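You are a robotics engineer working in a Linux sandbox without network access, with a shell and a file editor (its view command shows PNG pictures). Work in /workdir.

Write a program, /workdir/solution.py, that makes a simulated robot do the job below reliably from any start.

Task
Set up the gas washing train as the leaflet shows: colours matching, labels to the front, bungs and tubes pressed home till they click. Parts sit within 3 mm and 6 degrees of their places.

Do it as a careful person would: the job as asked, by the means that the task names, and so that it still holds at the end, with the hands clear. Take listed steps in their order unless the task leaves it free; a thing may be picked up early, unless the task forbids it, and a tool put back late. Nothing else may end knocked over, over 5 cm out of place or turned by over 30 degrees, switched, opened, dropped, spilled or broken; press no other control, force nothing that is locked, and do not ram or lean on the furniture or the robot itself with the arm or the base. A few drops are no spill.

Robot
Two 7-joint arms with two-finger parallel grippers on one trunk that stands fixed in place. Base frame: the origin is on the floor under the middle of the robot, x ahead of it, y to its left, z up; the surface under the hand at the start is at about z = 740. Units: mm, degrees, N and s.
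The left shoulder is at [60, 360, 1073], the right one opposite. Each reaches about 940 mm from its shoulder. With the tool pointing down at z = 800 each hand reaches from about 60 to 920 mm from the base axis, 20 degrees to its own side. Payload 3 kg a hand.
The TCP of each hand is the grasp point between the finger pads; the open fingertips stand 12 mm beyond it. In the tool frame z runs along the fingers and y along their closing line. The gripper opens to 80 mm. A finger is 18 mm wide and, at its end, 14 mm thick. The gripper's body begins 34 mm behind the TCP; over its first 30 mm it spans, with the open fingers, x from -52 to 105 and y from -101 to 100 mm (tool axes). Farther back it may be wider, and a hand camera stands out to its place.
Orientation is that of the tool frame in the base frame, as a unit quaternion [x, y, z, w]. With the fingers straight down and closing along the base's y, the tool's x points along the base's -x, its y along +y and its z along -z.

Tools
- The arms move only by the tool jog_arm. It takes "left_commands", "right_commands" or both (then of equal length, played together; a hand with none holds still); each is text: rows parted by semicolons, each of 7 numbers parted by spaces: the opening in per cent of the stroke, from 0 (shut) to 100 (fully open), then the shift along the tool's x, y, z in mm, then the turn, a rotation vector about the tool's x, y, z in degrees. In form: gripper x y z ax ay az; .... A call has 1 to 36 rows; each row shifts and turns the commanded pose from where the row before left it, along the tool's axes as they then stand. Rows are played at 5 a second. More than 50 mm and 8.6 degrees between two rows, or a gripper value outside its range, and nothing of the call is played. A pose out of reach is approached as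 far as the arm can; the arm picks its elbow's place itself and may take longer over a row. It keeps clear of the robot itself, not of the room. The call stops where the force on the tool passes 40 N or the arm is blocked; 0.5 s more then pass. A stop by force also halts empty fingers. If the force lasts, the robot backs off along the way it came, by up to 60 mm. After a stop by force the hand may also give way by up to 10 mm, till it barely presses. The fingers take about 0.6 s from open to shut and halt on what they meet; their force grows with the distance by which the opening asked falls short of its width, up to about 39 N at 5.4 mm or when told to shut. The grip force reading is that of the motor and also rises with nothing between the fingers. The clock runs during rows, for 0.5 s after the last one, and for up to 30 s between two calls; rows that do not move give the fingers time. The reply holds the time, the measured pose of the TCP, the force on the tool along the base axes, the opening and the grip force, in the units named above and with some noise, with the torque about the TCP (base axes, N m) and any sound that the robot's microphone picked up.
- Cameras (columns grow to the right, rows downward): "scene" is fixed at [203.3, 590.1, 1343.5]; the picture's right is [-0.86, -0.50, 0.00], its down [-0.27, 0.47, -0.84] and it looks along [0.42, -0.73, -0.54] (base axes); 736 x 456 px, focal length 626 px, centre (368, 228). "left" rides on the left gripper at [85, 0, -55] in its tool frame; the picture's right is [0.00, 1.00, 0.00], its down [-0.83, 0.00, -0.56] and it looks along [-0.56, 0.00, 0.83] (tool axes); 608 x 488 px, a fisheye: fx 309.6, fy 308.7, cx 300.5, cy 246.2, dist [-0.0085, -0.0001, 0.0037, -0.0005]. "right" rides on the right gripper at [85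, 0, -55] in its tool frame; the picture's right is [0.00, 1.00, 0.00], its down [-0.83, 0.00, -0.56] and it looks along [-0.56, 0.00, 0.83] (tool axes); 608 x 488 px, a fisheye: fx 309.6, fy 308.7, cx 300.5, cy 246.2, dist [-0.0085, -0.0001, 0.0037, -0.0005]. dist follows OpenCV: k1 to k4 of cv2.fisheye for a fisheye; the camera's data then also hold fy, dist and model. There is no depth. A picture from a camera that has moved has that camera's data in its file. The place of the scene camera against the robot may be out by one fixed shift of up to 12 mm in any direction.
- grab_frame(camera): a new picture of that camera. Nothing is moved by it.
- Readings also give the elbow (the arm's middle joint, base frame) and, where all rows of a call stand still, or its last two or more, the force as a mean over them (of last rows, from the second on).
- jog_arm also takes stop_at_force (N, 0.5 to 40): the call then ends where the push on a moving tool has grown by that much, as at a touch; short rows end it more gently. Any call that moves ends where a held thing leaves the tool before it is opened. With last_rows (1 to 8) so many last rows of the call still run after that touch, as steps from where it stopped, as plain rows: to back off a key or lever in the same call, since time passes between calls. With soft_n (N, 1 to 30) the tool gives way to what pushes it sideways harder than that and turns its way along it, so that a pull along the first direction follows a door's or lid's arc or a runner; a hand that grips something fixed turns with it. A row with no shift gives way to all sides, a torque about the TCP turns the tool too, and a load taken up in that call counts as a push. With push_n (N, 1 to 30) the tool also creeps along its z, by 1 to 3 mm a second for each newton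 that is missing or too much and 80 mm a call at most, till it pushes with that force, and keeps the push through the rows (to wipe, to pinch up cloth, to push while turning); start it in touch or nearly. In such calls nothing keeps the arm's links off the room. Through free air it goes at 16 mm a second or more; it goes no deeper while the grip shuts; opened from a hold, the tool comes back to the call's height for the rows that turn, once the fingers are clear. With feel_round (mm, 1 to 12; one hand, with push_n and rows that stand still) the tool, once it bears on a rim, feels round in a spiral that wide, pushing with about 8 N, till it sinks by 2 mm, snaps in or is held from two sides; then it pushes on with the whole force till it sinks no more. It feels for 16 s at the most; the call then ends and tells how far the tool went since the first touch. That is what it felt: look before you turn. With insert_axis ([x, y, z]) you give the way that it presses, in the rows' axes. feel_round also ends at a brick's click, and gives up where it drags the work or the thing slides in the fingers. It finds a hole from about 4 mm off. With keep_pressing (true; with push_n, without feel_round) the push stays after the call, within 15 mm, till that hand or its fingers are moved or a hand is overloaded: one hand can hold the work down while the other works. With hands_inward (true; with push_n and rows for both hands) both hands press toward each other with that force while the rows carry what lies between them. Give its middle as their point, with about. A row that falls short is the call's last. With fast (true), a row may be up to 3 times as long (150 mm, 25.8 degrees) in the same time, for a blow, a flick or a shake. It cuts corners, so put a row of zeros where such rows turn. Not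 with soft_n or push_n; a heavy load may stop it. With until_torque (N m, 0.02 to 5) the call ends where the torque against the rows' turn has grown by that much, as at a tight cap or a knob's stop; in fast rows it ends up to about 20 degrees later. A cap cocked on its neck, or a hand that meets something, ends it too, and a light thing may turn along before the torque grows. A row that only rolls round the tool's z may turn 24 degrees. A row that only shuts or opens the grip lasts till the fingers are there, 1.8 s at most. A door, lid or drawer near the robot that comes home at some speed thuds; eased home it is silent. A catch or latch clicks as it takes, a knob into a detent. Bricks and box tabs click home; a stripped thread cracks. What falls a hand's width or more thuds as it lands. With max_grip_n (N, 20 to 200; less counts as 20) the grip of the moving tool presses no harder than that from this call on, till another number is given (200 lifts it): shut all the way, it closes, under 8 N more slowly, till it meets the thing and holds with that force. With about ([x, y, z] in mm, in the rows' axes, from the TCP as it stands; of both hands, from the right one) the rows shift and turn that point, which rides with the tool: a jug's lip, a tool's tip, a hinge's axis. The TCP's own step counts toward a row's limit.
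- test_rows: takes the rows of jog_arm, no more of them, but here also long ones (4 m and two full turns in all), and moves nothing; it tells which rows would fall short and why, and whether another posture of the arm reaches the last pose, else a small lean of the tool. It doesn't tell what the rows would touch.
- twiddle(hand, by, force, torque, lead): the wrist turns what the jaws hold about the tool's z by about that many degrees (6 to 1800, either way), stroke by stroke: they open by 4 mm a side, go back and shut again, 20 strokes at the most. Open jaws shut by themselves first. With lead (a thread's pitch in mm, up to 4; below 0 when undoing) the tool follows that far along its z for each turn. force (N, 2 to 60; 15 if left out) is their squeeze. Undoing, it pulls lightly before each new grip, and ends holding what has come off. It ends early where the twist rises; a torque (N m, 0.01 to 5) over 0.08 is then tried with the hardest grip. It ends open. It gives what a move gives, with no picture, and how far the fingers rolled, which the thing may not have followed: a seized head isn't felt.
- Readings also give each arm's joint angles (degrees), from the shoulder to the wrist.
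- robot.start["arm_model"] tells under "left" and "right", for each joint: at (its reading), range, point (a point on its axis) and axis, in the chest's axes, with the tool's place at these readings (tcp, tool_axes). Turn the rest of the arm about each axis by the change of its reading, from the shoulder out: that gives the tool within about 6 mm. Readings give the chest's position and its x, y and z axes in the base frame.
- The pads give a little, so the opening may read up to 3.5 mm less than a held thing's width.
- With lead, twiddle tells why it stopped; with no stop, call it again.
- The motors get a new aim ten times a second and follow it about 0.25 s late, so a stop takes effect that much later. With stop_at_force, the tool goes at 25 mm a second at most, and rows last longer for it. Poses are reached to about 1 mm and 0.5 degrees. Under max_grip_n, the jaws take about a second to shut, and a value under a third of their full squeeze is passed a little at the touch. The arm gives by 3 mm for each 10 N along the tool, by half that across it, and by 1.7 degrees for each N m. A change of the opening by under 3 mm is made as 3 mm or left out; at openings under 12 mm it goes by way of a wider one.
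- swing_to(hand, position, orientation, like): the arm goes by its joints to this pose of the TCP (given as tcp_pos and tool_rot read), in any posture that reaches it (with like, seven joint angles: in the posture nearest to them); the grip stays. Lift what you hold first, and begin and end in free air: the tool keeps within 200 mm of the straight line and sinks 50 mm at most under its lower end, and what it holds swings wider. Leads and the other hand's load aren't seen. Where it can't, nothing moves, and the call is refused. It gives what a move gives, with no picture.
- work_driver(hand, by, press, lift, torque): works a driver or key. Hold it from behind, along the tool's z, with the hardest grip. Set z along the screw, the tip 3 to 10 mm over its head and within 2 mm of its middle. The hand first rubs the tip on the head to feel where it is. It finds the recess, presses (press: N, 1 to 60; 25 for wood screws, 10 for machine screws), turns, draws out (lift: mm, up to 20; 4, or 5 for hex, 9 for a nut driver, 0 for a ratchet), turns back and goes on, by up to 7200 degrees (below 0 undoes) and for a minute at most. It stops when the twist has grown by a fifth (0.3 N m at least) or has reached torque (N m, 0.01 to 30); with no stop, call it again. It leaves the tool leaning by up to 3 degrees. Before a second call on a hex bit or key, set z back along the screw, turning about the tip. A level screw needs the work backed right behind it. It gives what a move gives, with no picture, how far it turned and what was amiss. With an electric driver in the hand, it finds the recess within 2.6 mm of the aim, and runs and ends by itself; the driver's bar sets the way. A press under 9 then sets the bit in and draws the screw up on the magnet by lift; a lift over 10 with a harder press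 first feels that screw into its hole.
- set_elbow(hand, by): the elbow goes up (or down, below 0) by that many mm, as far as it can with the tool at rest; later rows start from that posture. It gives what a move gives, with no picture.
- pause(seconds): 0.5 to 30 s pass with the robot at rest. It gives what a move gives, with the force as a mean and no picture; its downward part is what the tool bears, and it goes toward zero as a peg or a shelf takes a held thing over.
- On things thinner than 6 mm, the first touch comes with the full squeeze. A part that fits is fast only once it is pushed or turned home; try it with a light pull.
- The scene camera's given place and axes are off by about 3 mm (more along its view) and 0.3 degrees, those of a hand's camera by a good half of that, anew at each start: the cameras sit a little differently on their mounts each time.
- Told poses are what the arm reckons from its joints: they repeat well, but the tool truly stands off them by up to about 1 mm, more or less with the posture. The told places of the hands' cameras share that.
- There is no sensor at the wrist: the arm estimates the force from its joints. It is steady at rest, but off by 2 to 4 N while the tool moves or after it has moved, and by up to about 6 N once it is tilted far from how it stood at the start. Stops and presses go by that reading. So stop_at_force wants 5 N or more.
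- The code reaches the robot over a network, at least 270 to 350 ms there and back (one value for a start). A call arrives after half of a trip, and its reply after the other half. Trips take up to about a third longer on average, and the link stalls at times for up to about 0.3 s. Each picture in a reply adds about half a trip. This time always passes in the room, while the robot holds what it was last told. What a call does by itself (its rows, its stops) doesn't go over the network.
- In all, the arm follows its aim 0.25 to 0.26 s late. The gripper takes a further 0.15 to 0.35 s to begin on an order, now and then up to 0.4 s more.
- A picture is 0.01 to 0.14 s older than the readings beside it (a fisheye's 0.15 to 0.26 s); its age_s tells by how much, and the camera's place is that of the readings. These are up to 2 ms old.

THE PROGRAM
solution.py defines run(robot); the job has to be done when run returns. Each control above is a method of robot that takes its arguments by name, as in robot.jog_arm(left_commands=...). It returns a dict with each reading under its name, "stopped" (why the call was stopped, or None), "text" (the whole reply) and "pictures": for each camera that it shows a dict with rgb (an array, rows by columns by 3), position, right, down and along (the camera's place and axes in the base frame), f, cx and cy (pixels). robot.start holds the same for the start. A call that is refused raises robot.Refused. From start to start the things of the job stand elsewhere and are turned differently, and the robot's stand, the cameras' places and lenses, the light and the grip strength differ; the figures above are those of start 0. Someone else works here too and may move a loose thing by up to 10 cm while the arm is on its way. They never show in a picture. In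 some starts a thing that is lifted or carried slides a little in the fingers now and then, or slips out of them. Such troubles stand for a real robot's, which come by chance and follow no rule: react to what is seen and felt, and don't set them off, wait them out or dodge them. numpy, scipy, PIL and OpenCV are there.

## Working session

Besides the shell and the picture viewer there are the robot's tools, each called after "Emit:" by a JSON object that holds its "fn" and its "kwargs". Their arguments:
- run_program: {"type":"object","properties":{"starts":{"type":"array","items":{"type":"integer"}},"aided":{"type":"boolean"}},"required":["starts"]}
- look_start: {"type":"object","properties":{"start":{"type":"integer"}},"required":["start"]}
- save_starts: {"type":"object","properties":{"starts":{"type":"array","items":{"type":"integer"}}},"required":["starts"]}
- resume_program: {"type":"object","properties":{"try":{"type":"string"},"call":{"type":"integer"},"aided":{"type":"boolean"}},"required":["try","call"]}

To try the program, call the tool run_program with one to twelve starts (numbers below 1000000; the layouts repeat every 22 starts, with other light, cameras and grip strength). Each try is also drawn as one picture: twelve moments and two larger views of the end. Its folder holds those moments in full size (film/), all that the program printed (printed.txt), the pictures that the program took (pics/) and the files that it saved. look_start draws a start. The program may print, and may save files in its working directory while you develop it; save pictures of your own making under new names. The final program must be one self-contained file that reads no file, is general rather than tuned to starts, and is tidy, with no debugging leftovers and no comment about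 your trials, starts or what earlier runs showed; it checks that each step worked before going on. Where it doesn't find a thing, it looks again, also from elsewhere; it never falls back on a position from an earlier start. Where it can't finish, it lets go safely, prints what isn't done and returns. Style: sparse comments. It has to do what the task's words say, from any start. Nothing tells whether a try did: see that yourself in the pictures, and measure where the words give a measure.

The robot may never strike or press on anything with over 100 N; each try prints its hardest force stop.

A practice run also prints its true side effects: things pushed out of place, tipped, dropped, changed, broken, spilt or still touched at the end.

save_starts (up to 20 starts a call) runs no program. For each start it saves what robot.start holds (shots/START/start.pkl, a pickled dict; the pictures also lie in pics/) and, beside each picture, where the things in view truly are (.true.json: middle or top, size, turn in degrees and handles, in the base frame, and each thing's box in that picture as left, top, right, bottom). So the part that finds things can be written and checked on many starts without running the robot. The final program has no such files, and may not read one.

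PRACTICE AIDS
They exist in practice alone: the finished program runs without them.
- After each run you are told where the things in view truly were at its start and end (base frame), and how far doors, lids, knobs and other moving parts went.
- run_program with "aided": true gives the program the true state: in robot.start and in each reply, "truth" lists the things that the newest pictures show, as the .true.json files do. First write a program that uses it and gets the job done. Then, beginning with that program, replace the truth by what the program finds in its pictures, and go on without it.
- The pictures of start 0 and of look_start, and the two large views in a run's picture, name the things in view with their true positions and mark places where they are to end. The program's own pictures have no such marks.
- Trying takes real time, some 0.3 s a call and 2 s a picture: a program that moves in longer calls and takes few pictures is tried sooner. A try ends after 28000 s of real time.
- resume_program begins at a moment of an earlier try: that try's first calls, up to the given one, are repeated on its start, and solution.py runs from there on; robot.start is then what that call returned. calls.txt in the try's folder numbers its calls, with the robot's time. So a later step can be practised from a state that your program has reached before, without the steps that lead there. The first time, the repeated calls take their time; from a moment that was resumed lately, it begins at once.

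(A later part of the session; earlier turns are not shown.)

```bash
cd /workdir && cat src/f_plan.py
```

```text
# ---------------------------------------------------------------- planning

BACK_OFF, HOVER = 25.0, 50.0
Move = collections.namedtuple("Move", "cost part arm grasp width slack goal fitting")


def cloud(xs, ys, zs, margin):
    """Points of the hand, each with the room that it wants round it."""
    return np.array([(*point, margin) for point in itertools.product(xs, ys, zs)], float)


@functools.cache
def hand_points(opening):
    """The hand in its tool frame, as groups of points; the first two groups are the fingers."""
    fingers = [np.vstack([cloud((-9, -3, 3, 9), opening / 2 + np.array(ys), (z,), 1.5)
                          for z, ys in ((12, (2, 8, 14)), (6, (0, 14)), (0, (0, 14)), (-6, (0, 15)), (-13, (8, 19)),
                                        (-20, (12, 24)), (-27, (12, 27)), (-33, (6, 27)))]) * (1, side, 1, 1)
               for side in (1, -1)]
    body = [np.vstack([cloud((-24, -12, 0, 12, 24), ys, (-34,), 6), cloud((-31, 31), ys, (-45, -62, -82, -105), 6)])
            for ys in np.linspace(-96, 96, 18).reshape(3, 6)]
    ends = [cloud((-22, -8, 8, 22), (y,), (-37, -50, -70, -90, -105), 6) for y in (-101, 101)]
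    camera = [cloud((74, 85, 97, 108), (-13, 0, 13), (-48, -66, -84), 6), cloud((45, 60), (-8, 8), (-75, -95), 6),
              cloud((-52, -42), (-16, 0, 16), (-44, -62, -80), 6)]
    wrist = [np.array([(*(48 * heading(a) - z * Z), 10) for a in range(0, 360, 30) for z in (120, 150, 185, 220)]),
             cloud((-30, 0, 30), (70, 90), (-112, -150), 8)]
    return fingers + body + ends + camera + wrist


def part_points(part, pose):
    groups = []
    for frame_, half, corner in part.solids_at(pose):
        rim = [(0, 0, 0)] if half[0] < 10 else [np.clip(40 * heading(a), -half, half) if corner < half[0]
                                                else half[0] * heading(a) for a in range(0, 360, 45)]
        points = [np.add(p, z * Z) for p in rim for z in np.linspace(-half[2], half[2], 2 + int(half[2] / 5))]
        groups.append(np.c_[apply(frame_, points), np.full(len(points), 1.5 + half[0] * (half[0] < 10))])
    return groups


def clearance(solids, poses, groups, most=30.0):
    """For each tool pose, how much room the points have to spare from the solids; below 0 if they hit the bench."""
    poses = np.asarray(poses)
    spare = np.full(len(poses), most)
    for group in groups if len(poses) else ():
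        points = carried(poses, group[:, :3])
        over_bench = (points[..., 2] - TABLE - group[:, 3]).min(1) + 1.5
        spare = np.where(over_bench < 0, np.minimum(spare, over_bench), spare)
        middles = points.mean(1)
        radius = np.linalg.norm(points[0] - middles[0], axis=1).max() + group[0, 3]
        for shape in solids:
            near = np.flatnonzero((distance(shape, middles) - radius < spare) & (spare > -8))
            if len(near):
                spare[near] = np.minimum(spare[near], (distance(shape, points[near]) - group[:, 3]).min(1))
    return spare


def aloft(poses, grasps):
    """For each pose of a part and each grasp, whether the hand points down with its body clear of the bench."""
    corners = np.array([(108, 0, -48), (-52, 0, -44), *itertools.product((-22, 22), (-101, 101), (-36,))])
    ups, which = np.unique(poses[:, 2].round(3), axis=0, return_inverse=True)
    lowest = np.min([ups @ (grasps @ np.r_[corner, 1]).T for corner in corners], 0)
    return ((lowest > TABLE + 4.5) & (ups[:, :3] @ grasps[:, :3, 2].T < -0.48))[which.ravel()]


def backed(poses, length=BACK_OFF):
    return np.asarray(poses) @ frame((0, 0, -length))


def above(poses):
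    """Where the open hand waits before it takes hold, and where it goes after letting go."""
    return raised(backed(poses), HOVER)


def upward(height):
    return [share * height * Z for share in (1 / 3, 2 / 3, 1)]


def parked(arm):
    return frame((440, arm.side * 350, 1100), tool_rotation(0))


class Planner:
    def __init__(self, arms, bench, parts):
        self.arms, self.bench, self.parts = arms, bench, parts
        self.fixed = bench.solids()

    @contextlib.contextmanager
    def supposing(self, poses):
        """Plans as if some parts had these other poses."""
        before = {part: part.pose for part in poses}
        for part, pose in poses.items():
            part.pose = pose
        yield
        for part, pose in before.items():
            part.pose = pose

    def solids(self, arm, *without):
        """All that the arm has to keep clear of."""
        shapes = list(self.fixed)
        for part in self.parts:
            if part.pose is not None and part not in without:
                shapes += part.solids_at(part.pose)
        for other in self.arms:
            if arm not in (other, None):
                shapes.append(solid(parked(other)[:3, 3] + 200 * Z, (110, 110, 215)))
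        return shapes

    @staticmethod
    def link_room(arm, q, solids):
        """The room to spare round the elbow, the forearm and the wrist."""
        _, joints, axes = arm.kinematics.forward(q)
        spheres = [(joints[:, 3], 60 * axes[:, 3], 88), (joints[:, 3:5].mean(1), 65 * axes[:, 5], 72), (joints[:, 4], 70 * axes[:, 5], 60)]
        points = np.stack([middle + side * across for middle, across, _ in spheres for side in (-1, 0, 1)], 1)
        room = np.min([distance(shape, points) for shape in solids] + [points[..., 2] - TABLE], 0)
        return (room - np.repeat([radius for *_, radius in spheres], 3)).min(1)

    def arm_cost(self, arm, poses, solids):
        """How awkward the poses are for the arm; inf where it can't reach them or its links would hit something."""
        if not len(poses):
            return np.zeros(0)
        q, cost = arm.kinematics.solve(poses)
        spare = self.link_room(arm, q, solids)
        return np.where(spare > 0, cost + ramp(spare, 30, 0), np.inf)

    def station_cost(self, arm, part, tools, widths, shifts):
        """The cost of taking or leaving the part at these tool poses and openings; inf where it can't be done.

        The shifts lead the part from there into free air."""
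        solids, tools, daring = self.solids(arm, part), tools.reshape(-1, 4, 4), 4.5 * part.fallen
        spare, widths = np.full(len(tools), 30.0), np.resize(widths, len(tools))
        stages = [tools, backed(tools, BACK_OFF / 2), backed(tools), raised(backed(tools), HOVER / 2), above(tools)]
        stages += [frame(shift) @ tools for shift in shifts]
        for width, poses in itertools.product(set(widths), stages):
            rows = np.flatnonzero((widths == width) & (spare > 0))
            if len(rows):
                fingers, body = hand_points(width)[:2], hand_points(width)[2:]
                spare[rows] = np.min([spare[rows], clearance(solids, poses[rows], fingers, 10),
                                      clearance(solids, poses[rows], body, 10) + daring], 0)
        cost = np.where(spare > 0, 4 * ramp(spare, 10 + daring, 0) ** 2, np.inf)
        for poses, weight in ((tools, 2.0), (stages[4], 0.5), (stages[-1], 0.5)):
            rows = np.flatnonzero(np.isfinite(cost))
            cost[rows] += weight * self.arm_cost(arm, poses[rows], solids)
        return cost

    def way_out(self, part):
        """Shifts that take the part into free air: straight up, or first out from under something."""
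        if lean(part.pose) > 15:
            yaw, solids = bearing(part.pose[:3, 2]), self.solids(None, part)
            for length, way in [(0, 0), *itertools.product((30, 60, 90, 120), (180, 0, 90, -90))]:
                out = length * heading(yaw + way)
                shifts = [20 * Z + share * out for share in (np.linspace(0, 1, 4) if length else (0,))]
                shifts += [out + height * Z for height in (35, 55, 75, 95)]
                if clearance(solids, [frame(s) @ part.pose for s in shifts], part_points(part, np.eye(4))).min() > 2:
                    return shifts
        return upward(part.lift)

    def best_move(self, part, goals, fitting, goal_costs=0.0):
        """The best move that takes the part to one of the goals, or None."""
        grasps, widths, costs = part.grasp_table(fitting)
        rows = aloft(part.pose[None], grasps)[0]
        rows[rows] = clearance(part.solids_at(part.pose), part.pose @ grasps[rows], hand_points(0)[2:]) > -5
        grasps, widths, costs = grasps[rows], widths[rows], costs[rows]
        finals = part.swivelled(grasps) if fitting else grasps
        fits = aloft(goals, finals).T
        least = np.array([np.where(row, goal_costs, np.inf).min() for row in fits])
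        way_out, way_in, found = self.way_out(part), upward(part.hover if fitting else 25), []
        for arm in self.arms:
            narrow = self.station_cost(arm, part, part.pose @ grasps, widths + 8, way_out) + costs + 1
            rows = np.argsort(narrow + least)[:min(np.isfinite(narrow + least).sum(), 100)]
            wide = self.station_cost(arm, part, part.pose @ grasps[rows], widths[rows] + 16, way_out) + costs[rows]
            slacks = np.where(wide <= narrow[rows], 16, 8)
            bounds = np.minimum(wide, narrow[rows])[:, None] + np.where(fits[rows], goal_costs, np.inf)
            pairs, moves = np.argsort(bounds, axis=None)[:np.isfinite(bounds).sum()], []
            for first in range(0, min(len(pairs), 2400), 400):
                n, g = np.unravel_index(pairs[first:first + 400], bounds.shape)
                k = rows[n]
                total = bounds[n, g] + self.station_cost(arm, part, goals[g] @ finals[k], widths[k] + 8, way_in)
                moves += [Move(total[i], part, arm, grasps[k[i]], widths[k[i]], slacks[n[i]], goals[g[i]], fitting)
                          for i in np.flatnonzero(np.isfinite(total))]
                if len(moves) > 40:
                    break
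            found += moves
        found.sort(key=lambda move: move.cost)
        tries = found[:6] + found[6::max(len(found) // 10, 1)]
        return next((move for move in tries if self.has_way(move, way_out[-1], way_in[-1])), None)

    def has_way(self, move, lifted, hovering):
        """Whether the arm can get to the part, and with it to the goal."""
        arm, part, tool = move.arm, move.part, move.part.pose @ move.grasp
        hand = hand_points(move.width + move.slack)
        if self.route(arm, parked(arm), above(tool), hand) is None:
            return False
        with self.supposing({part: None}):
            grasp = part.swivelled(move.grasp[None])[0] if move.fitting else move.grasp
            load = part_points(part, inverse(grasp))
            return self.route(arm, frame(lifted) @ tool, frame(hovering) @ move.goal @ grasp, hand + load) is not None

    def still_free(self, move):
        """Whether the move's grasp can be taken where its part is now known to be."""
        part, opening = move.part, move.width + move.slack - 2
        return np.isfinite(self.station_cost(move.arm, part, part.pose @ move.grasp, opening, self.way_out(part))[0])

    def touching(self, arm, part, spot):
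        """The pose of the shut hand in which its fingertips bear on a spot of the part."""
        ways = list(itertools.product(range(0, 360, 30 if part.round else 180), (0, -15, 15, -30, 30)))
        tools = np.array([spot @ hold((0, 0, 0), yaw, pitch) @ frame((9 * np.sign(pitch), 0, -12)) for yaw, pitch in ways])
        costs = self.station_cost(arm, part, tools, 0, upward(20))
        return tools[np.argmin(costs + [abs(pitch) / 10 + gap(tool, arm.aim)[1] / 90 for tool, (_, pitch) in zip(tools, ways)])]

    def homes(self, part):
        """Where the part may be let go. A lying link is taken by its leg, so the fingers stop it a bit high."""
        home = raised(part.home(self.bench.tray), 15 * (isinstance(part, Link) and lean(part.pose) > 45))
        return np.array([home @ upright(0, 0, 0, yaw) for yaw in (range(0, 360, 15) if part.round else (0,))])

    def fitting(self, part):
        """The best move that takes the part home; a fallen bottle or bung has to be stood up first."""
        return None if part.fallen and not isinstance(part, Tube) else self.best_move(part, self.homes(part), True)

    @staticmethod
    def will_do(move):
        """Whether a move home is too easy to be worth putting the part down elsewhere first."""
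        part = move and move.part
        return bool(move) and (move.cost < 7 + 4 * part.fallen or part.shifts or isinstance(part, Tube) and lean(part.pose) < 15)

    def at_its_turn(self, part):
        return self.supposing({p: p.home(self.bench.tray) for p in self.parts[:self.parts.index(part)] if not p.done})

    def open_places(self, part, resting):
        """Frames on the bench, well away from everything, over which the part can rest in this way."""
        solids = self.solids(None, part) + [s for p in self.parts for s in p.solids_at(self.bench.tray @ p.place)]
        spots = floor_grid(np.arange(430, 800, 20.0), np.arange(-330, 380, 20.0), TABLE + 10).reshape(-1, 3)
        room = np.minimum(np.min([distance(shape, spots) for shape in solids], 0), 125)
        room -= 0.1 * np.linalg.norm((spots[:, :2] - (560, 0)) * (1, 0.5), axis=1)
        chosen = []
        for _ in range(12):
            chosen.append(spots[room.argmax()])
            room[np.linalg.norm(spots - chosen[-1], axis=1) < 70] = -99
        places = np.array([upright(x, y, TABLE, yaw) for x, y, _ in chosen for yaw in range(0, 360, 30)])
        return places[clearance(solids, raised(places @ resting, 8), part_points(part, np.eye(4))) > 18]

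    def free_places(self, part):
        """Poses in which to let the part go on the open bench, and what it will cost to fit it from there."""
        places = self.open_places(part, part.resting())
        with self.supposing({part: raised(part.resting(), TABLE)}):
            grasps, widths, own_costs = part.grasp_table(True)
            best = np.argmin(own_costs + 99 * (clearance([], part.pose @ grasps, hand_points(widths[0] + 8)) < 0))
            homes = self.homes(part) @ part.swivelled(grasps)[best]
        tools, width, costs = places @ part.resting() @ grasps[best], widths[best], np.full(len(places), np.inf)
        for arm in self.arms:
            with self.at_its_turn(part):
                fitting = self.station_cost(arm, part, homes, width + 8, upward(part.hover)).min()
                costs = np.minimum(costs, fitting + self.station_cost(arm, part, tools, width + 30, upward(30)))
        lettings, extras = map(np.array, zip(*part.lettings()))
        usable = np.isfinite(costs)
        return (places[usable, None] @ lettings).reshape(-1, 4, 4), (costs[usable, None] + extras).ravel()

    def stand(self, held):
        """A pose of the held link on its tip, on the open bench, in which the hand can turn about it."""
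        arm, part, on_tip = held.arm, held.part, frame(-np.array(held.part.tip))
        poses = self.open_places(part, on_tip) @ on_tip
        costs = sum(self.station_cost(arm, part, poses @ part.swivelled(held.grasp[None], share), 18, upward(30))
                    for share in (0, 1))
        return poses[np.argmin(costs + [sum(gap(pose @ held.grasp, arm.aim)) / 300 for pose in poses])]

    def aside(self, part, may_clear=True):
        """A move that puts the part, or else what hems it in, down in the open; None if there is none."""
        places, costs = self.free_places(part)
        if not len(places):
            return None
        move = self.best_move(part, places, False, costs)
        if move or not may_clear:
            return move
        for other in self.neighbours(part, part.pose, 130):
            with self.supposing({other: None}):
                helps = self.best_move(part, places, False, costs)
            move = self.aside(other, False) if helps else None
            if move:
                return move
        return None

    def neighbours(self, part, pose, reach):
        """The loose parts within reach of the part at this pose, nearest first."""
        points = np.vstack(part_points(part, pose))[:, :3]
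        gaps = {p: min(distance(shape, points).min() for shape in p.solids_at(p.pose))
                for p in self.parts if p is not part and not p.done and p.pose is not None}
        return sorted((p for p in gaps if gaps[p] < reach), key=gaps.get)

    def next_move(self, part):
        """The move that takes the part home, or one that makes way for that."""
        home = part.home(self.bench.tray)
        for other in self.neighbours(part, home, 10):
            return self.aside(other)
        move = self.fitting(part)
        if self.will_do(move):
            return move
        with self.supposing({p: None for p in self.neighbours(part, home, 60)}):
            hindered = move is None and self.fitting(part)
        if hindered:
            return self.aside(self.neighbours(part, home, 60)[0])
        return self.aside(part) or move

    def early_move(self, part):
        """A move into the open for a part that the ones before it would hem in; else None."""
        with self.at_its_turn(part):
            move = self.fitting(part)
            if self.will_do(move):
                return None
            later = self.aside(part, False) or move
        now = self.aside(part)
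        return now if now and (later is None or now.cost < later.cost - 1.5) else None

    @staticmethod
    def detours(start, target, loaded):
        """Costs, extra heights and corners of ways between two points; a load goes round things rather than over."""
        middle, across = (start + target)[:2] / 2, unit(np.cross(Z, target - start))[:2]
        drawn_in = (min(start[0], target[0], 620), middle[1])
        ways = [(extra + cost, extra, corners) for extra in (0, 12, 25, 45, 75, 110, 150, 200, 260)
                for cost, corners in ((0, (start[:2], target[:2])), (120, (drawn_in, drawn_in)))]
        for extra, bow in itertools.product((0, 12, 25), (-60, 60, -90, 90, -130, 130, -190, 190)) if loaded else ():
            cost, lane = extra + 15 + abs(bow) / 10, (target[0] + bow, target[1])
            ways += [(cost, extra, (middle + bow * across,) * 2), (cost + 4, extra, (start[:2], lane)),
                     (cost + 8, extra, ((lane[0], start[1]), lane))]
        return sorted(ways, key=lambda way: way[0])

    def route(self, arm, start, target, groups):
        """A clear path that the arm can follow to the target, as low as may be; None if there is none."""
        solids, low = self.solids(arm), min(start[2, 3], target[2, 3])
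        joints = arm.kinematics.solve([start])[0][0]
        most = min(14, clearance(solids, [start, target], groups).min() - 1)
        best, best_spare = None, min(0, most - 1)
        for _, extra, corners in self.detours(start[:3, 3], target[:3, 3], len(groups) > len(hand_points(0))):
            first, last = (raised(pose, max(low + extra - pose[2, 3], 0)) for pose in (start, target))
            ends = [frame((*corner, pose[2, 3] if np.allclose(corner, pose[:2, 3]) else low + extra), pose[:3, :3])
                    for corner, pose in zip(corners, (first, last))]
            for laps in (0, -1, 1):
                legs = [(start, first, 0), (first, ends[0], 0), (*ends, laps), (ends[1], last, 0), (last, target, 0)]
                legs = [leg for leg in legs if leg[2] or sum(gap(*leg[:2])) > 0.01] or legs[-1:]
                path = [pose for a, b, n in legs for pose in between(a, b, 30, n)]
                spare = clearance(solids, [pose for a, b, n in legs for pose in between(a, b, 12, n)], groups, 14).min()
                if spare > best_spare + 0.5 or spare >= most:
                    q = arm.kinematics.follow(joints, path)
                    if len(path) < 4 if q is None else self.link_room(arm, q[1:], solids).min() > -10:
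                        best, best_spare = path, spare
                        if spare >= most:
                            return path
        return best
```

```bash
cd /workdir && cat src/g_job.py; cat dev/hook.py dev/drop.py; cat resume lg ov
```

```text
# ---------------------------------------------------------------- the job

SURVEY = ((480, 330, 0), (480, 90, 0), (660, 70, 0), (660, 330, 0), (790, 290, -80), (780, 110, -130), (600, 330, -125))
TRIES = ((0, 0), (1.4, 0), (-1.4, 0), (0, 1.3), (0, -1.3), (0, 0), (2.7, 0), (-2.7, 0), (1.4, 1.4), (1.4, -1.4))


class Trouble(Exception):
    pass


class Job:
    def __init__(self, robot):
        readings = dict(robot.start)
        self.arms = [Arm(robot, name, readings) for name in HANDS]
        self.parts = parts_list()
        self.bench = self.planner = None
        self.held = self.way_back = None
        self.close_views = {}

    # ---- moving and looking

    def outline(self, arm):
        """The points of the hand and of what it holds."""
        load = part_points(self.held.part, inverse(self.held.grasp)) if self.held and self.held.arm is arm else []
        return hand_points(max(arm.width, arm.opening)) + load

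    def sweep(self, arm, path):
        """Plays a path through free air; with a load in short stretches, to check on it."""
        solids = self.planner.solids(arm) if self.planner else [solid((600, -740, 1000), (900, 200, 900))]
        stretch = 4 if self.held else len(path)
        for first in range(0, len(path), stretch):
            stopped = arm.sweep(path[first:first + stretch], lambda q: Planner.link_room(arm, q, solids))
            self.check_hold(stopped)
            if stopped:
                raise Trouble("the arm was stopped on its way")

    def travel(self, arm, target):
        path = self.planner.route(arm, arm.aim, target, self.outline(arm))
        if path is None:
            raise Trouble("no clear way")
        self.sweep(arm, path)
        if gap(arm.pose, target)[0] > 6:
            self.sweep(arm, between(arm.aim, target, 10))
        if gap(arm.pose, target)[0] > 6:
            raise Trouble("the arm fell short")

    def park(self, arms):
        for arm in arms:
            if gap(arm.pose, parked(arm))[0] > 10:
                self.travel(arm, parked(arm))

    def look(self, arm, pose):
        """Pictures from both sides of a tool pose, or from higher up where there is no room."""
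        across = unit(pose[:3, 1] * (1, 1, 0))
        across *= 1 if across @ (arm.aim - pose)[:3, 3] > 0 else -1
        solids, views = self.planner.solids(arm), []
        for side in (1, -1):
            poses = np.array([shifted(pose, side * reach * across + rise * Z)
                              for reach, rise in ((38, 0), (38, 25), (20, 0), (38, 55), (20, 55), (30, 95), (0, 0))])
            free = (clearance(solids, poses, self.outline(arm)) > 5) & np.isfinite(self.planner.arm_cost(arm, poses, solids))
            self.travel(arm, poses[free.argmax()] if free.any() else pose)
            views.append(arm.view())
        return views

    def survey(self, inward):
        """Takes pictures of the whole bench from high above it with both hands."""
        views = []
        for arm in self.arms:
            pictures, arm.opening = [], 80.0
            poses = [frame((x - inward, arm.side * (y - inward), 990), tool_rotation(arm.side * yaw)) for x, y, yaw in SURVEY]
            for pose in poses + [parked(arm)]:
                with contextlib.suppress(Trouble):
                    self.sweep(arm, between(arm.aim, pose, 45))
                pictures += [arm.picture()] if len(pictures) < len(poses) else []
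            if self.bench is None:
                arm.mount, arm.balance = calibrate_mount(pictures[:3], arm.width), white_balance(pictures[:2])
            views += [arm.view(picture) for picture in pictures]
        return views

    def search(self):
        """Finds the bench's fittings and all loose parts anew; looks from elsewhere too while any is missing."""
        views = []
        for inward in (0, 45):
            views += self.survey(inward)
            self.bench = Bench(views, self.bench and self.bench.tray)
            loose = [part for part in self.parts if not part.done]
            for part in loose:
                part.pose, part.fallen = part.find(views, self.bench), False
            doubtful = [part for part in loose if part.pose is None or part.last_seen is not None]
            for part in doubtful:
                part.find_anyhow(views, Planner(self.arms, self.bench, self.parts).solids(None, *doubtful))
                if part.pose is not None and not part.fallen:
                    part.last_seen = None
            if all(part.pose is not None for part in self.parts):
                break
        self.bench.note_clutter(views, self.parts)
        self.planner = Planner(self.arms, self.bench, self.parts)

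    def begin(self):
        for arm in self.arms:
            arm.move(parked(arm), 45)
        self.search()

    # ---- taking hold

    def locate(self, part, views, shift):
        """Measures where the part is from close by. Returns whether it is turned about as was thought."""
        before = part.pose
        if part.fallen:
            pose, score = part.refit_fallen(views, self.planner.solids(None, part), before, len(views) > 2 and [np.eye(3)])
            there = score > 0.5
        else:
            pose, share = part.refit(views, self.bench)
            there = share > 0.25 and part.shown(views[-1], pose) > 0.18
        if not there or np.linalg.norm(apply(pose, part.anchor) - apply(before, part.anchor)) > shift:
            raise Trouble(f"the {part.name} isn't where it was")
        part.pose = pose
        return not part.fallen or gap(pose, before)[1] < 25

    def take(self, move):
        """Lifts the part. Returns False, having touched nothing, if a close look calls for another move."""
        arm, part, grasp = move.arm, move.part, move.grasp
        self.park(other for other in self.arms if other is not arm)
        views, self.close_views = self.close_views.get(part), {}
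        if views is None:
            arm.opening = 80.0
            views = self.look(arm, shifted(above(part.pose @ grasp), -part.pose[:3, :3] @ grasp[:3, 3] * (1, 1, 0)))
            if not self.locate(part, views, 30) or not self.planner.still_free(move):
                self.close_views = {part: views}
                return False
        arm.grip(move.width + move.slack)
        self.travel(arm, above(part.pose @ grasp))
        if arm.move(backed(part.pose @ grasp), 5, stop_at_force=12):
            raise Trouble(f"the hand met something over the {part.name}")
        views.append(arm.view())
        self.locate(part, views, 5)
        if arm.move(part.pose @ grasp, 4, stop_at_force=9):
            if gap(arm.pose, part.pose @ grasp)[0] > 3:
                raise Trouble(f"the hand met something at the {part.name}")
            arm.play([raised(arm.aim, 1)])
        miss = inverse(part.pose @ grasp) @ arm.pose
        grasp = nudged(grasp, np.r_[miss[:3, 3], rotvec(miss[:3, :3])] * (1, 0, 1, 0, 1, 0))  # the pads centre the part
        arm.grip(0)
        if not max(move.width - 8, 2) < arm.width < move.width + 5:
            raise Trouble(f"the fingers missed the {part.name}")
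        way_out = [frame(shift) @ arm.aim for shift in [0 * Z] + self.planner.way_out(part)]
        self.held, part.pose = move._replace(grasp=grasp, width=arm.width), None
        self.way_back = [tool @ inverse(grasp) for tool in way_out[::-1]]
        stopped = arm.play(through(way_out, 5), stop_at_force=14)
        self.check_hold(stopped)
        if stopped:
            raise Trouble(f"the {part.name} doesn't come free")
        return True

    def check_hold(self, stopped=None):
        held = self.held
        if held and ("left the tool" in (stopped or "") or abs(held.arm.width - held.width) > held.part.give):
            held.arm.rest()
            if held.arm.width < 2:
                self.held = None
                raise Trouble(f"the {held.part.name} slipped out")
            self.held = held._replace(width=held.arm.width)
            raise Trouble(f"the {held.part.name} slid in the fingers")

    def check_grasp(self, views, more=lambda pose, view: [], adopt=True):
        """Measures how the part sits in the fingers."""
        held, views = self.held, [view.moved(self.held.arm.mount) for view in views]
        grasp, share = held.part.fit_held(views, held.grasp, more)
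        if share < 0.4 and isinstance(held.part, Tube):
            slid = max((held.part.fit_held(views, raised(held.grasp, slide), more) for slide in (4, 8, 13)), key=lambda fit: fit[1])
            grasp, share = slid if slid[1] > max(share + 0.12, 0.42) else (grasp, share)
        if not isinstance(held.part, Tube) and (share < 0.5 or gap(grasp, held.grasp)[0] > (4 if adopt else 2.2)):
            raise Trouble(f"the {held.part.name} slid in the fingers")
        if share > 0.3 and adopt:
            self.held = held._replace(grasp=grasp)

    def let_go(self, pose):
        arm, part = self.held.arm, self.held.part
        opening, self.held, part.pose = self.held.width + 11, None, pose
        arm.grip(opening)
        arm.play(between(arm.aim, backed(arm.aim), 6) + between(backed(arm.aim), above(arm.aim), 20))

    # ---- putting down and fitting

    def lower(self, arm, home, bottom, catches, force=7):
        """Goes down to a height over the tool pose home, slowly where a touch is due. Returns the height reached."""
        top = height = arm.pose[2, 3] - home[2, 3]
        path = []
        while height > bottom:
            height -= 1.2 if any(-3 < height - catch < 6 for catch in catches) else 4
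            path.append(raised(arm.aim, height - top))
        self.check_hold(arm.play(path, stop_at_force=force))
        return arm.pose[2, 3] - home[2, 3]

    def put_down(self):
        arm, part, goal = self.held.arm, self.held.part, self.held.goal
        self.travel(arm, raised(goal @ self.held.grasp, 25))
        self.lower(arm, goal @ self.held.grasp, -8, (0,))
        self.let_go(None if part.fallen and not isinstance(part, Tube) else goal)
        part.shifts += 1
        part.fallen = isinstance(part, (Link, DryingTube))
        part.last_seen = goal[:3, 3] if part.fallen else None

    def swivel(self):
        """Stands a link that is held by its leg on its tip, and turns the hand more upright about it."""
        arm, part, grasp = self.held.arm, self.held.part, self.held.grasp
        grasps = [part.swivelled(grasp[None], share)[0] for share in np.linspace(0, 1, 10)]
        if gap(grasp, grasps[-1])[1] > 1:
            stand = self.planner.stand(self.held)
            self.travel(arm, raised(stand @ grasp, 25))
            self.lower(arm, stand @ grasp, -8, (0,))
            pressed = raised(arm.aim, -4) @ inverse(grasp)
            self.held = self.held._replace(grasp=grasps[-1])
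            self.check_hold(arm.play([pressed @ g for g in grasps] + [raised(pressed @ grasps[-1], z) for z in (0, 6, 30)]))

    def seat(self, views):
        """Where the held part goes, as these views show it."""
        arm, part, goal = self.held.arm, self.held.part, self.held.goal
        others = [shape for p in self.parts if p.done and isinstance(p, Tube) for shape in p.solids_at(p.pose)]
        to_part = inverse(self.held.grasp @ arm.mount)
        home = part.home(self.bench.tray, [view.without(part.solids_at(view.pose @ to_part) + others) for view in views])
        return frame(home[:3, 3], (goal if part.round else home)[:3, :3])

    def sight_tip(self, home):
        """Holds a tube's tip in front of the bung's bare top, and measures both in one picture."""
        arm, part, bung = self.held.arm, self.held.part, self.held.part.seats[-1][0]
        tool = raised(home @ self.held.grasp, part.catches[0] + 12)
        eye, tip = apply(tool, arm.mount[:3, 3]), apply(raised(home, part.catches[0] + 12), part.tip)
        behind = eye + (tip - eye) * (eye[2] - bung.pose[2, 3]) / (eye[2] - tip[2])
        spots = apply(bung.pose, [r * heading(a) for r in (11, 13) for a in range(0, 360, 15)])
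        trails = spots[:, None] + np.arange(-3, 13, 1.5)[:, None] * unit((behind - eye) * (1, 1, 0))
        poses = np.array([shifted(tool, spot - behind) for spot in spots])
        room = clearance(self.planner.solids(arm), poses, self.outline(arm))
        score = (bung.bare(apply(inverse(bung.pose), trails), 3.5) * np.linspace(2, 1, trails.shape[1])).sum(1)
        self.travel(arm, poses[np.argmax(score + 2 * np.minimum(room, 4))])
        view = arm.view()
        top = arm.mount @ inverse(view.pose) @ bung.pose
        for with_end in (False, True):
            self.check_grasp([view], functools.partial(part.tip_outlines, top=top, with_end=with_end))
        return self.seat([view])

    def line_up(self, beyond, aside):
        """Brings the held part just over its opening, or a little off it as the camera sees it. Returns its home."""
        arm, part, goal = self.held.arm, self.held.part, self.held.goal
        views = self.look(arm, raised(goal @ self.held.grasp, part.hover))
        self.check_grasp(views)
        home = self.seat(views)
        if isinstance(part, Tube):
            for _ in range(3):
                before, home = self.held.grasp, self.sight_tip(home)
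                if np.linalg.norm(apply(inverse(before), part.tip) - apply(inverse(self.held.grasp), part.tip)) < 4:
                    break
        else:
            self.travel(arm, raised(home @ self.held.grasp, part.catches[0] + 11))
            self.check_grasp([arm.view()], adopt=False)
        sight = unit((apply(home, part.tip) - apply(home @ self.held.grasp, arm.mount[:3, 3])) * (1, 1, 0))
        tool = raised(shifted(home, beyond * sight + aside * np.cross(Z, sight)) @ self.held.grasp, part.catches[0] + 6)
        arm.move(tool, 6)
        arm.settle(tool, apply(inverse(self.held.grasp), part.tip))
        return home

    def insert(self, home):
        """Lowers the part into its opening. Returns how high over its home it came to rest."""
        arm, part = self.held.arm, self.held.part
        tool = home @ self.held.grasp
        height = self.lower(arm, tool, self.held.goal[2, 3] - home[2, 3] - 1.5, part.catches + (0,))
        if height > 6 and isinstance(part, Bottle):
            arm.rest(5, push_n=10, feel_round=4, insert_axis=(-arm.aim[2, :3]).tolist())
        if height > 3 and (isinstance(part, Bottle) or part.round or part.entered < height < part.catches[0] - 8):
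            height = self.lower(arm, tool, -1.5, part.catches + (0,), 12)
        return height

    @staticmethod
    def press(arm, unloaded, most, firm=0):
        """Presses down till it clicks and the force is firm. Returns whether it clicked, and the height reached."""
        start = arm.aim
        while arm.force[2] - unloaded[2] < (firm if "snap" in arm.heard else most) and gap(start, arm.aim)[0] < 55:
            if arm.move(raised(arm.aim, -1.4), 0.7):
                break
        lowest = arm.pose[2, 3]
        arm.move(raised(arm.aim, max(arm.force[2] - unloaded[2], 0) / 2.6), 3)
        return "snap" in arm.heard, lowest

    def push_home(self, arm, part, home):
        """Presses the part down with the shut fingertips. Returns whether it clicked, and how high it stays."""
        arm.grip(0)
        arm.heard, start = "", part.pose[2, 3] - home[2, 3] + 14
        for spot in part.crown:
            tool = self.planner.touching(arm, part, home @ frame(spot))
            self.travel(arm, raised(tool, start))
            unloaded = arm.force
            self.lower(arm, tool, -4, part.catches + (1,))
            clicked, lowest = self.press(arm, unloaded, 33, part.firm)
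            arm.move(raised(tool, start), 6)
            if clicked:
                break
        arm.move(raised(arm.aim, HOVER), 20)
        return clicked, lowest - tool[2, 3]

    def fit(self):
        arm, part = self.held.arm, self.held.part
        self.swivel()
        for offset in TRIES:
            home = self.line_up(*part.leeway * np.array(offset))
            arm.heard, unloaded = "", arm.force
            height = self.insert(home)
            if height < part.entered:
                break
            arm.move(raised(arm.aim, part.catches[0] + 15 - height), 4, stop_at_force=14)
        else:
            raise Trouble(f"the {part.name} doesn't go in")
        clicked = isinstance(part, Bottle) or not part.firm and self.press(arm, unloaded, 30)[0]
        self.let_go(home if clicked else raised(home, height))
        if not clicked:
            clicked, height = self.push_home(arm, part, home)
        part.done = clicked or height < 6
        part.pose = home if part.done else raised(home, height)
        if not clicked:
            print(f"The {part.name} didn't click.")

    # ---- the whole job

    def put_back(self):
        """Takes the held part back the way it came, with room for how far it may have slid; else sets it down below."""
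        arm, way = self.held.arm, [pose @ self.held.grasp for pose in self.way_back]
        if min(gap(arm.pose, pose)[0] for pose in through(way, 2)) > 4:
            self.held = self.held._replace(grasp=raised(self.held.grasp, 30))
            try:
                arm.move(raised(arm.aim, 35), 5, stop_at_force=14)
                self.travel(arm, raised(way[0], 30))
            except Trouble:
                way = [frame((*arm.aim[:2, 3], way[-1][2, 3]), arm.aim[:3, :3])]
        if self.held:
            ahead = [pose for pose in way if pose[2, 3] < arm.aim[2, 3] + 1]
            arm.play(through([arm.aim] + ahead + [raised(way[-1], -3)], 2.5), stop_at_force=8)
            self.let_go(None)

    def clear_away(self, arm):
        """Puts down what the hand holds and takes it out of the way."""
        if self.held:
            self.put_back()
        for _ in range(3):
            with contextlib.suppress(Trouble):
                if gap(arm.pose, parked(arm))[0] > 10:
                    arm.grip(max(arm.width + 10, arm.opening))
                    arm.move(above(arm.aim), 8, stop_at_force=14)
                return self.park([arm])
        return None

    def carry_out(self, move):
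        """Makes the move. Where it fails or leaves a part in doubt, clears the hands away and looks at everything."""
        try:
            if self.take(move):
                self.fit() if move.fitting else self.put_down()
            if move.part.pose is not None:
                return
        except Trouble as trouble:
            print(f"{trouble}: looking again.")
        if self.held:
            self.put_back()
        move.part.last_seen = move.arm.pose[:3, 3]
        for arm in sorted(self.arms, key=lambda arm: arm is not move.arm):
            self.clear_away(arm)
        self.search()

    def work(self):
        self.begin()
        for part in self.parts[1:]:
            for _ in range(4):
                move = part.pose is not None and not part.shifts and self.planner.early_move(part)
                if not move:
                    break
                self.carry_out(move)
        for part in 2 * self.parts:
            for _ in range(10):
                due = not part.done and part.pose is not None and all(seat.done for seat, _ in part.seats)
                move = due and self.planner.next_move(part)
                if not move:
                    break
                self.carry_out(move)
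        for part in self.parts:
            if not part.done:
                print(f"The {part.name} isn't in place.")
        for arm in self.arms:
            self.clear_away(arm)


def run(robot):
    Job(robot).work()


import pickle, json, traceback, time as _time
NAMES={'red bottle':'generator bottle','blue bottle':'wash bottle','yellow bottle':'trap bottle'}
def _f(x):
    if isinstance(x,np.ndarray) and x.shape==(4,4): return f'[{x[0,3]:.1f} {x[1,3]:.1f} {x[2,3]:.1f} y{bearing(x[:,0] if lean(x)<45 or lean(x)>135 else x[:,2]):.1f} l{lean(x):.1f}]'
    if isinstance(x,np.ndarray): return str(np.round(x,1).tolist())
    if isinstance(x,float): return f'{x:.2f}'
    return str(x)
class Proxy:
    def __init__(s, robot):
        s.r=robot; s.Refused=robot.Refused; s.k=0; s.start=robot.start; s.n=0; s.truth={}; s.log=open('log.txt','w'); s.views=[]; s.fits=[]; s.fresh=[]; s.moved=[]; s.states={}
        for t in s.start.get('truth',[]): s.truth[t['name']]=t
    def __getattr__(s,name):
        f=getattr(s.r,name)
        def g(**k):
            try: r=f(**k)
            except s.Refused as e: s.say('REFUSED',name,e); raise
            s.n+=1
            s.fresh=[t['name'] for t in r.get('truth',[])]
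            for t in r.get('truth',[]): s.truth[t['name']]=t
            h='left' if 'left_commands' in k or k.get('hand')=='left' else 'right'
            if name=='grab_frame': s.log.write(f"{s.n} pic {k['camera']}\n"); r['pictures'][k['camera']]['n']=s.n; r['pictures'][k['camera']]['k']=s.k; s.k+=1
            else:
                o=' '.join(f'{a[:4]}={b}' for a,b in k.items() if not a.endswith('commands') and a not in ('hand','position','orientation','like','insert_axis'))
                s.log.write(f"{s.n} t{r.get('clock')} {name[:3]} {h[0]} {o} p{r.get(h+'_tcp_pos')} w{r.get(h+'_width')} F{r.get(h+'_contact_force')} q{[round(x) for x in r.get(h+'_joint angles',[])]} {(r.get('stopped') or '')[:110]} {r.get('heard') or ''}\n")
            if 'feel_round' in k: s.say('feel',[l for l in r['text'].split('\n') if 'feel' in l or 'felt' in l or 'touch' in l][:2])
            s.log.flush()
            return r
        return g
    def say(s,*a):
        s.log.write(f'#{s.n} '+' '.join(map(_f,a))+'\n'); s.log.flush()
    def tr(s,n):
        n=NAMES.get(n,n); t=s.truth.get(n); return f"T{'' if n in s.fresh else '(old)'}{[int(c) for c in t['centre']]} y{t['yaw']:.0f} l{t['tilt']}" if t else ''
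    def close(s):
        pickle.dump((s.views,s.fits),open('rec.pkl','wb')); pickle.dump(s.states,open('states.pkl','wb'))
def instrument(R):
    def wrap_(cls,name,after):
        f=cls.__dict__[name]
        def g(self,*a,**k):
            r=f(self,*a,**k); after(self,r,*a); return r
        setattr(cls,name,g)
    view0=Arm.view
    def view(self,picture=None):
        picture=picture or self.picture(); v=view0(self,picture); v.id=len(R.views)
        R.views.append(dict(pic={a:b for a,b in picture.items() if a!='rgb'},pose=v.pose,opening=v.opening,balance=self.balance,hand=self.name,mount=self.mount,truth={n:R.truth[n] for n in R.fresh})); return v
    Arm.view=view
    def refit(p,r,views,bench):
        R.fits.append(('refit',p.name,[v.id for v in views],p.pose,r)); R.say('refit',p.name,len(views),r[0],r[1],float(p.shown(views[-1],r[0])),R.tr(p.name))
    for c in (Part,Funnel): wrap_(c,'refit',refit)
    def held(p,r,views,grasp,more=None):
        R.fits.append(('held',p.name,[v.id for v in views],grasp,r,[(s.name,s.pose) for s,x in p.seats])); d=inverse(r[0])@grasp
        R.say('held',p.name,len(views),np.r_[d[:3,3],rotvec(d[:3,:3])],'tip',apply(inverse(r[0]),p.tip)-apply(inverse(grasp),p.tip),r[1])
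    wrap_(Part,'fit_held',held)
    def home(p,r,tray,views=()):
        if len(views): R.fits.append(('home',p.name,[v.id for v in views],tray,r,[(s.name,s.pose) for s,x in p.seats])); R.say('home',p.name,r,'vs tray',(r-tray@p.place)[:2,3])
    for c in (Part,Bottle): wrap_(c,'home',home)
    wrap_(Job,'lower',lambda j,r,*a: R.say('lower',float(r)))
    pr=Job.press
    def press(arm,*a):
        r=pr(arm,*a); R.say('press',r[0],float(r[1]),arm.heard.split()); return r
    Job.press=staticmethod(press)
    co=Job.carry_out
    def carry_out(j,m):
        R.say('=== MOVE',m.part.name,m.arm.name,'fit' if m.fitting else 'aside',float(m.cost),'tool',m.part.pose@m.grasp,'to',m.goal@m.grasp,f'cpu{_time.process_time():.0f}')
        R.states[R.n]=pickle.dumps(dict(bench={a:b for a,b in j.bench.__dict__.items() if a not in('grid','covered')},parts=[(p.pose,p.done,p.shifts) for p in j.parts],arms=[{a:(b.__dict__ if a=='kinematics' else b) for a,b in x.__dict__.items() if a not in('robot','readings')} for x in j.arms],readings={a:b for a,b in j.arms[0].readings.items() if a not in('pictures','truth')}))
        return co(j,m)
    Job.carry_out=carry_out
    T0=Trouble.__init__
    def ti(self,*a): R.say('!!! TROUBLE',*a); T0(self,*a)
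    Trouble.__init__=ti
_run=run
def run(robot):
    global R; R=Proxy(robot); instrument(R); R.n=globals().get('FIRST',0)
    try: _run(R)
    except Exception as e: R.say(traceback.format_exc()); print("" if type(e).__name__=="_Stop" else traceback.format_exc()[-400:])
    finally: R.close()

import random
DROPS={}; RNG=random.Random(0)
_sweep=Job.sweep
def _dropping(j,arm,path):
    if j.held and DROPS.get(j.held.part.name) is not None and len(path)>2:
        rise=DROPS.pop(j.held.part.name)
        path=[raised(p,min(rise,25*(i+1))) for i,p in enumerate(path)]
        k=RNG.randrange(3 if rise else 0,max(len(path)-1,4 if rise else 1))
        _sweep(j,arm,path[:k]) if k else None
        R.say('DROP',j.held.part.name,arm.pose)
        arm.opening=j.held.width+22; arm.play((path[k:] or path[-1:])[:3]); arm.play([raised(arm.aim,40)]); arm.grip(0)
        j.check_hold('left the tool')
    return _sweep(j,arm,path)
Job.sweep=_dropping
#!/bin/bash
# ./resume RUN CALL [devfiles]: builds a solution that carries on from the state logged at that call
cd /workdir
python3 - "$1" "$2" > /tmp/res.py <<'P'
import sys,glob,pickle,base64
st=pickle.load(open(glob.glob(f'runs/{sys.argv[1]}*')[0]+'/states.pkl','rb'))[int(sys.argv[2])]
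print(f'''
import base64
FIRST={sys.argv[2]}
_S=pickle.loads(base64.b64decode({base64.b64encode(st)!r}))
def _arm(self,robot,name,readings):
    readings.update({{a:b for a,b in _S['readings'].items() if a not in robot.start}})
    self.__dict__=dict(_S['arms'][HANDS.index(name)],robot=robot,readings=readings)
    k=Kinematics.__new__(Kinematics); k.__dict__=self.kinematics; self.kinematics=k
Arm.__init__=_arm
def _begin(self):
    self.bench=Bench.__new__(Bench); self.bench.__dict__=_S['bench']
    for p,s in zip(self.parts,_S['parts']): p.pose,p.done,p.shifts=s
    self.planner=Planner(self.arms,self.bench,self.parts)
Job.begin=_begin
''')
P
shift; shift
./build dev/hook.py /tmp/res.py "$@"
#!/bin/bash
# ./lg RUN FROM TO [width] : log lines for calls FROM..TO without pictures and joints
awk -v a=$2 -v b=$3 '{n=$1; sub("#","",n)} n+0>=a && n+0<=b && $2!="pic"' /workdir/runs/$1*/log.txt | sed -E 's/ t[0-9.]+ / /; s/stopped in row ([0-9]+) \((left|right) hand\): /STOP\1 /; s/the force on the tool changed by as much.*/force/; s/, /,/g' | if [ -z "$Q" ]; then sed -E 's/ q\[[^]]*\]//'; else cat; fi | cut -c1-${4:-150}
#!/bin/bash
# ./ov RUN... : the moves of a run in brief
for r in "$@"; do for d in /workdir/runs/$r*; do echo -n "== ${d##*/}"; grep -E "MOVE|TROUBLE|^#[0-9]+ (lower|press|DROP)" $d/log.txt | sed -E 's/ tool .*//; s/=== MOVE //; s/ (left|right) / /; s/ tube//; s/thistle //; s/!!! TROUBLE/!!/; s/(red|blue|yellow) (bo|bu|li)[a-z]*/\1\2/; s/red/r/; s/blue/b/; s/yellow/y/; s/funnel/fun/; s/drying/dry/' | awk '{ if ($2=="lower") printf(" %.0f", $3); else if ($2=="DROP") printf(" DROP"); else if ($2=="press") printf(" P%s",substr($3,1,1)); else if ($2=="!!") {printf(" !%s-%s-%s",substr($1,2),$(NF-1),$NF)} else printf(" |%s %s%s",substr($1,2),$2,($3=="fit"?"":">"))}'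 | cut -c1-${W:-700}; echo; done; done
```

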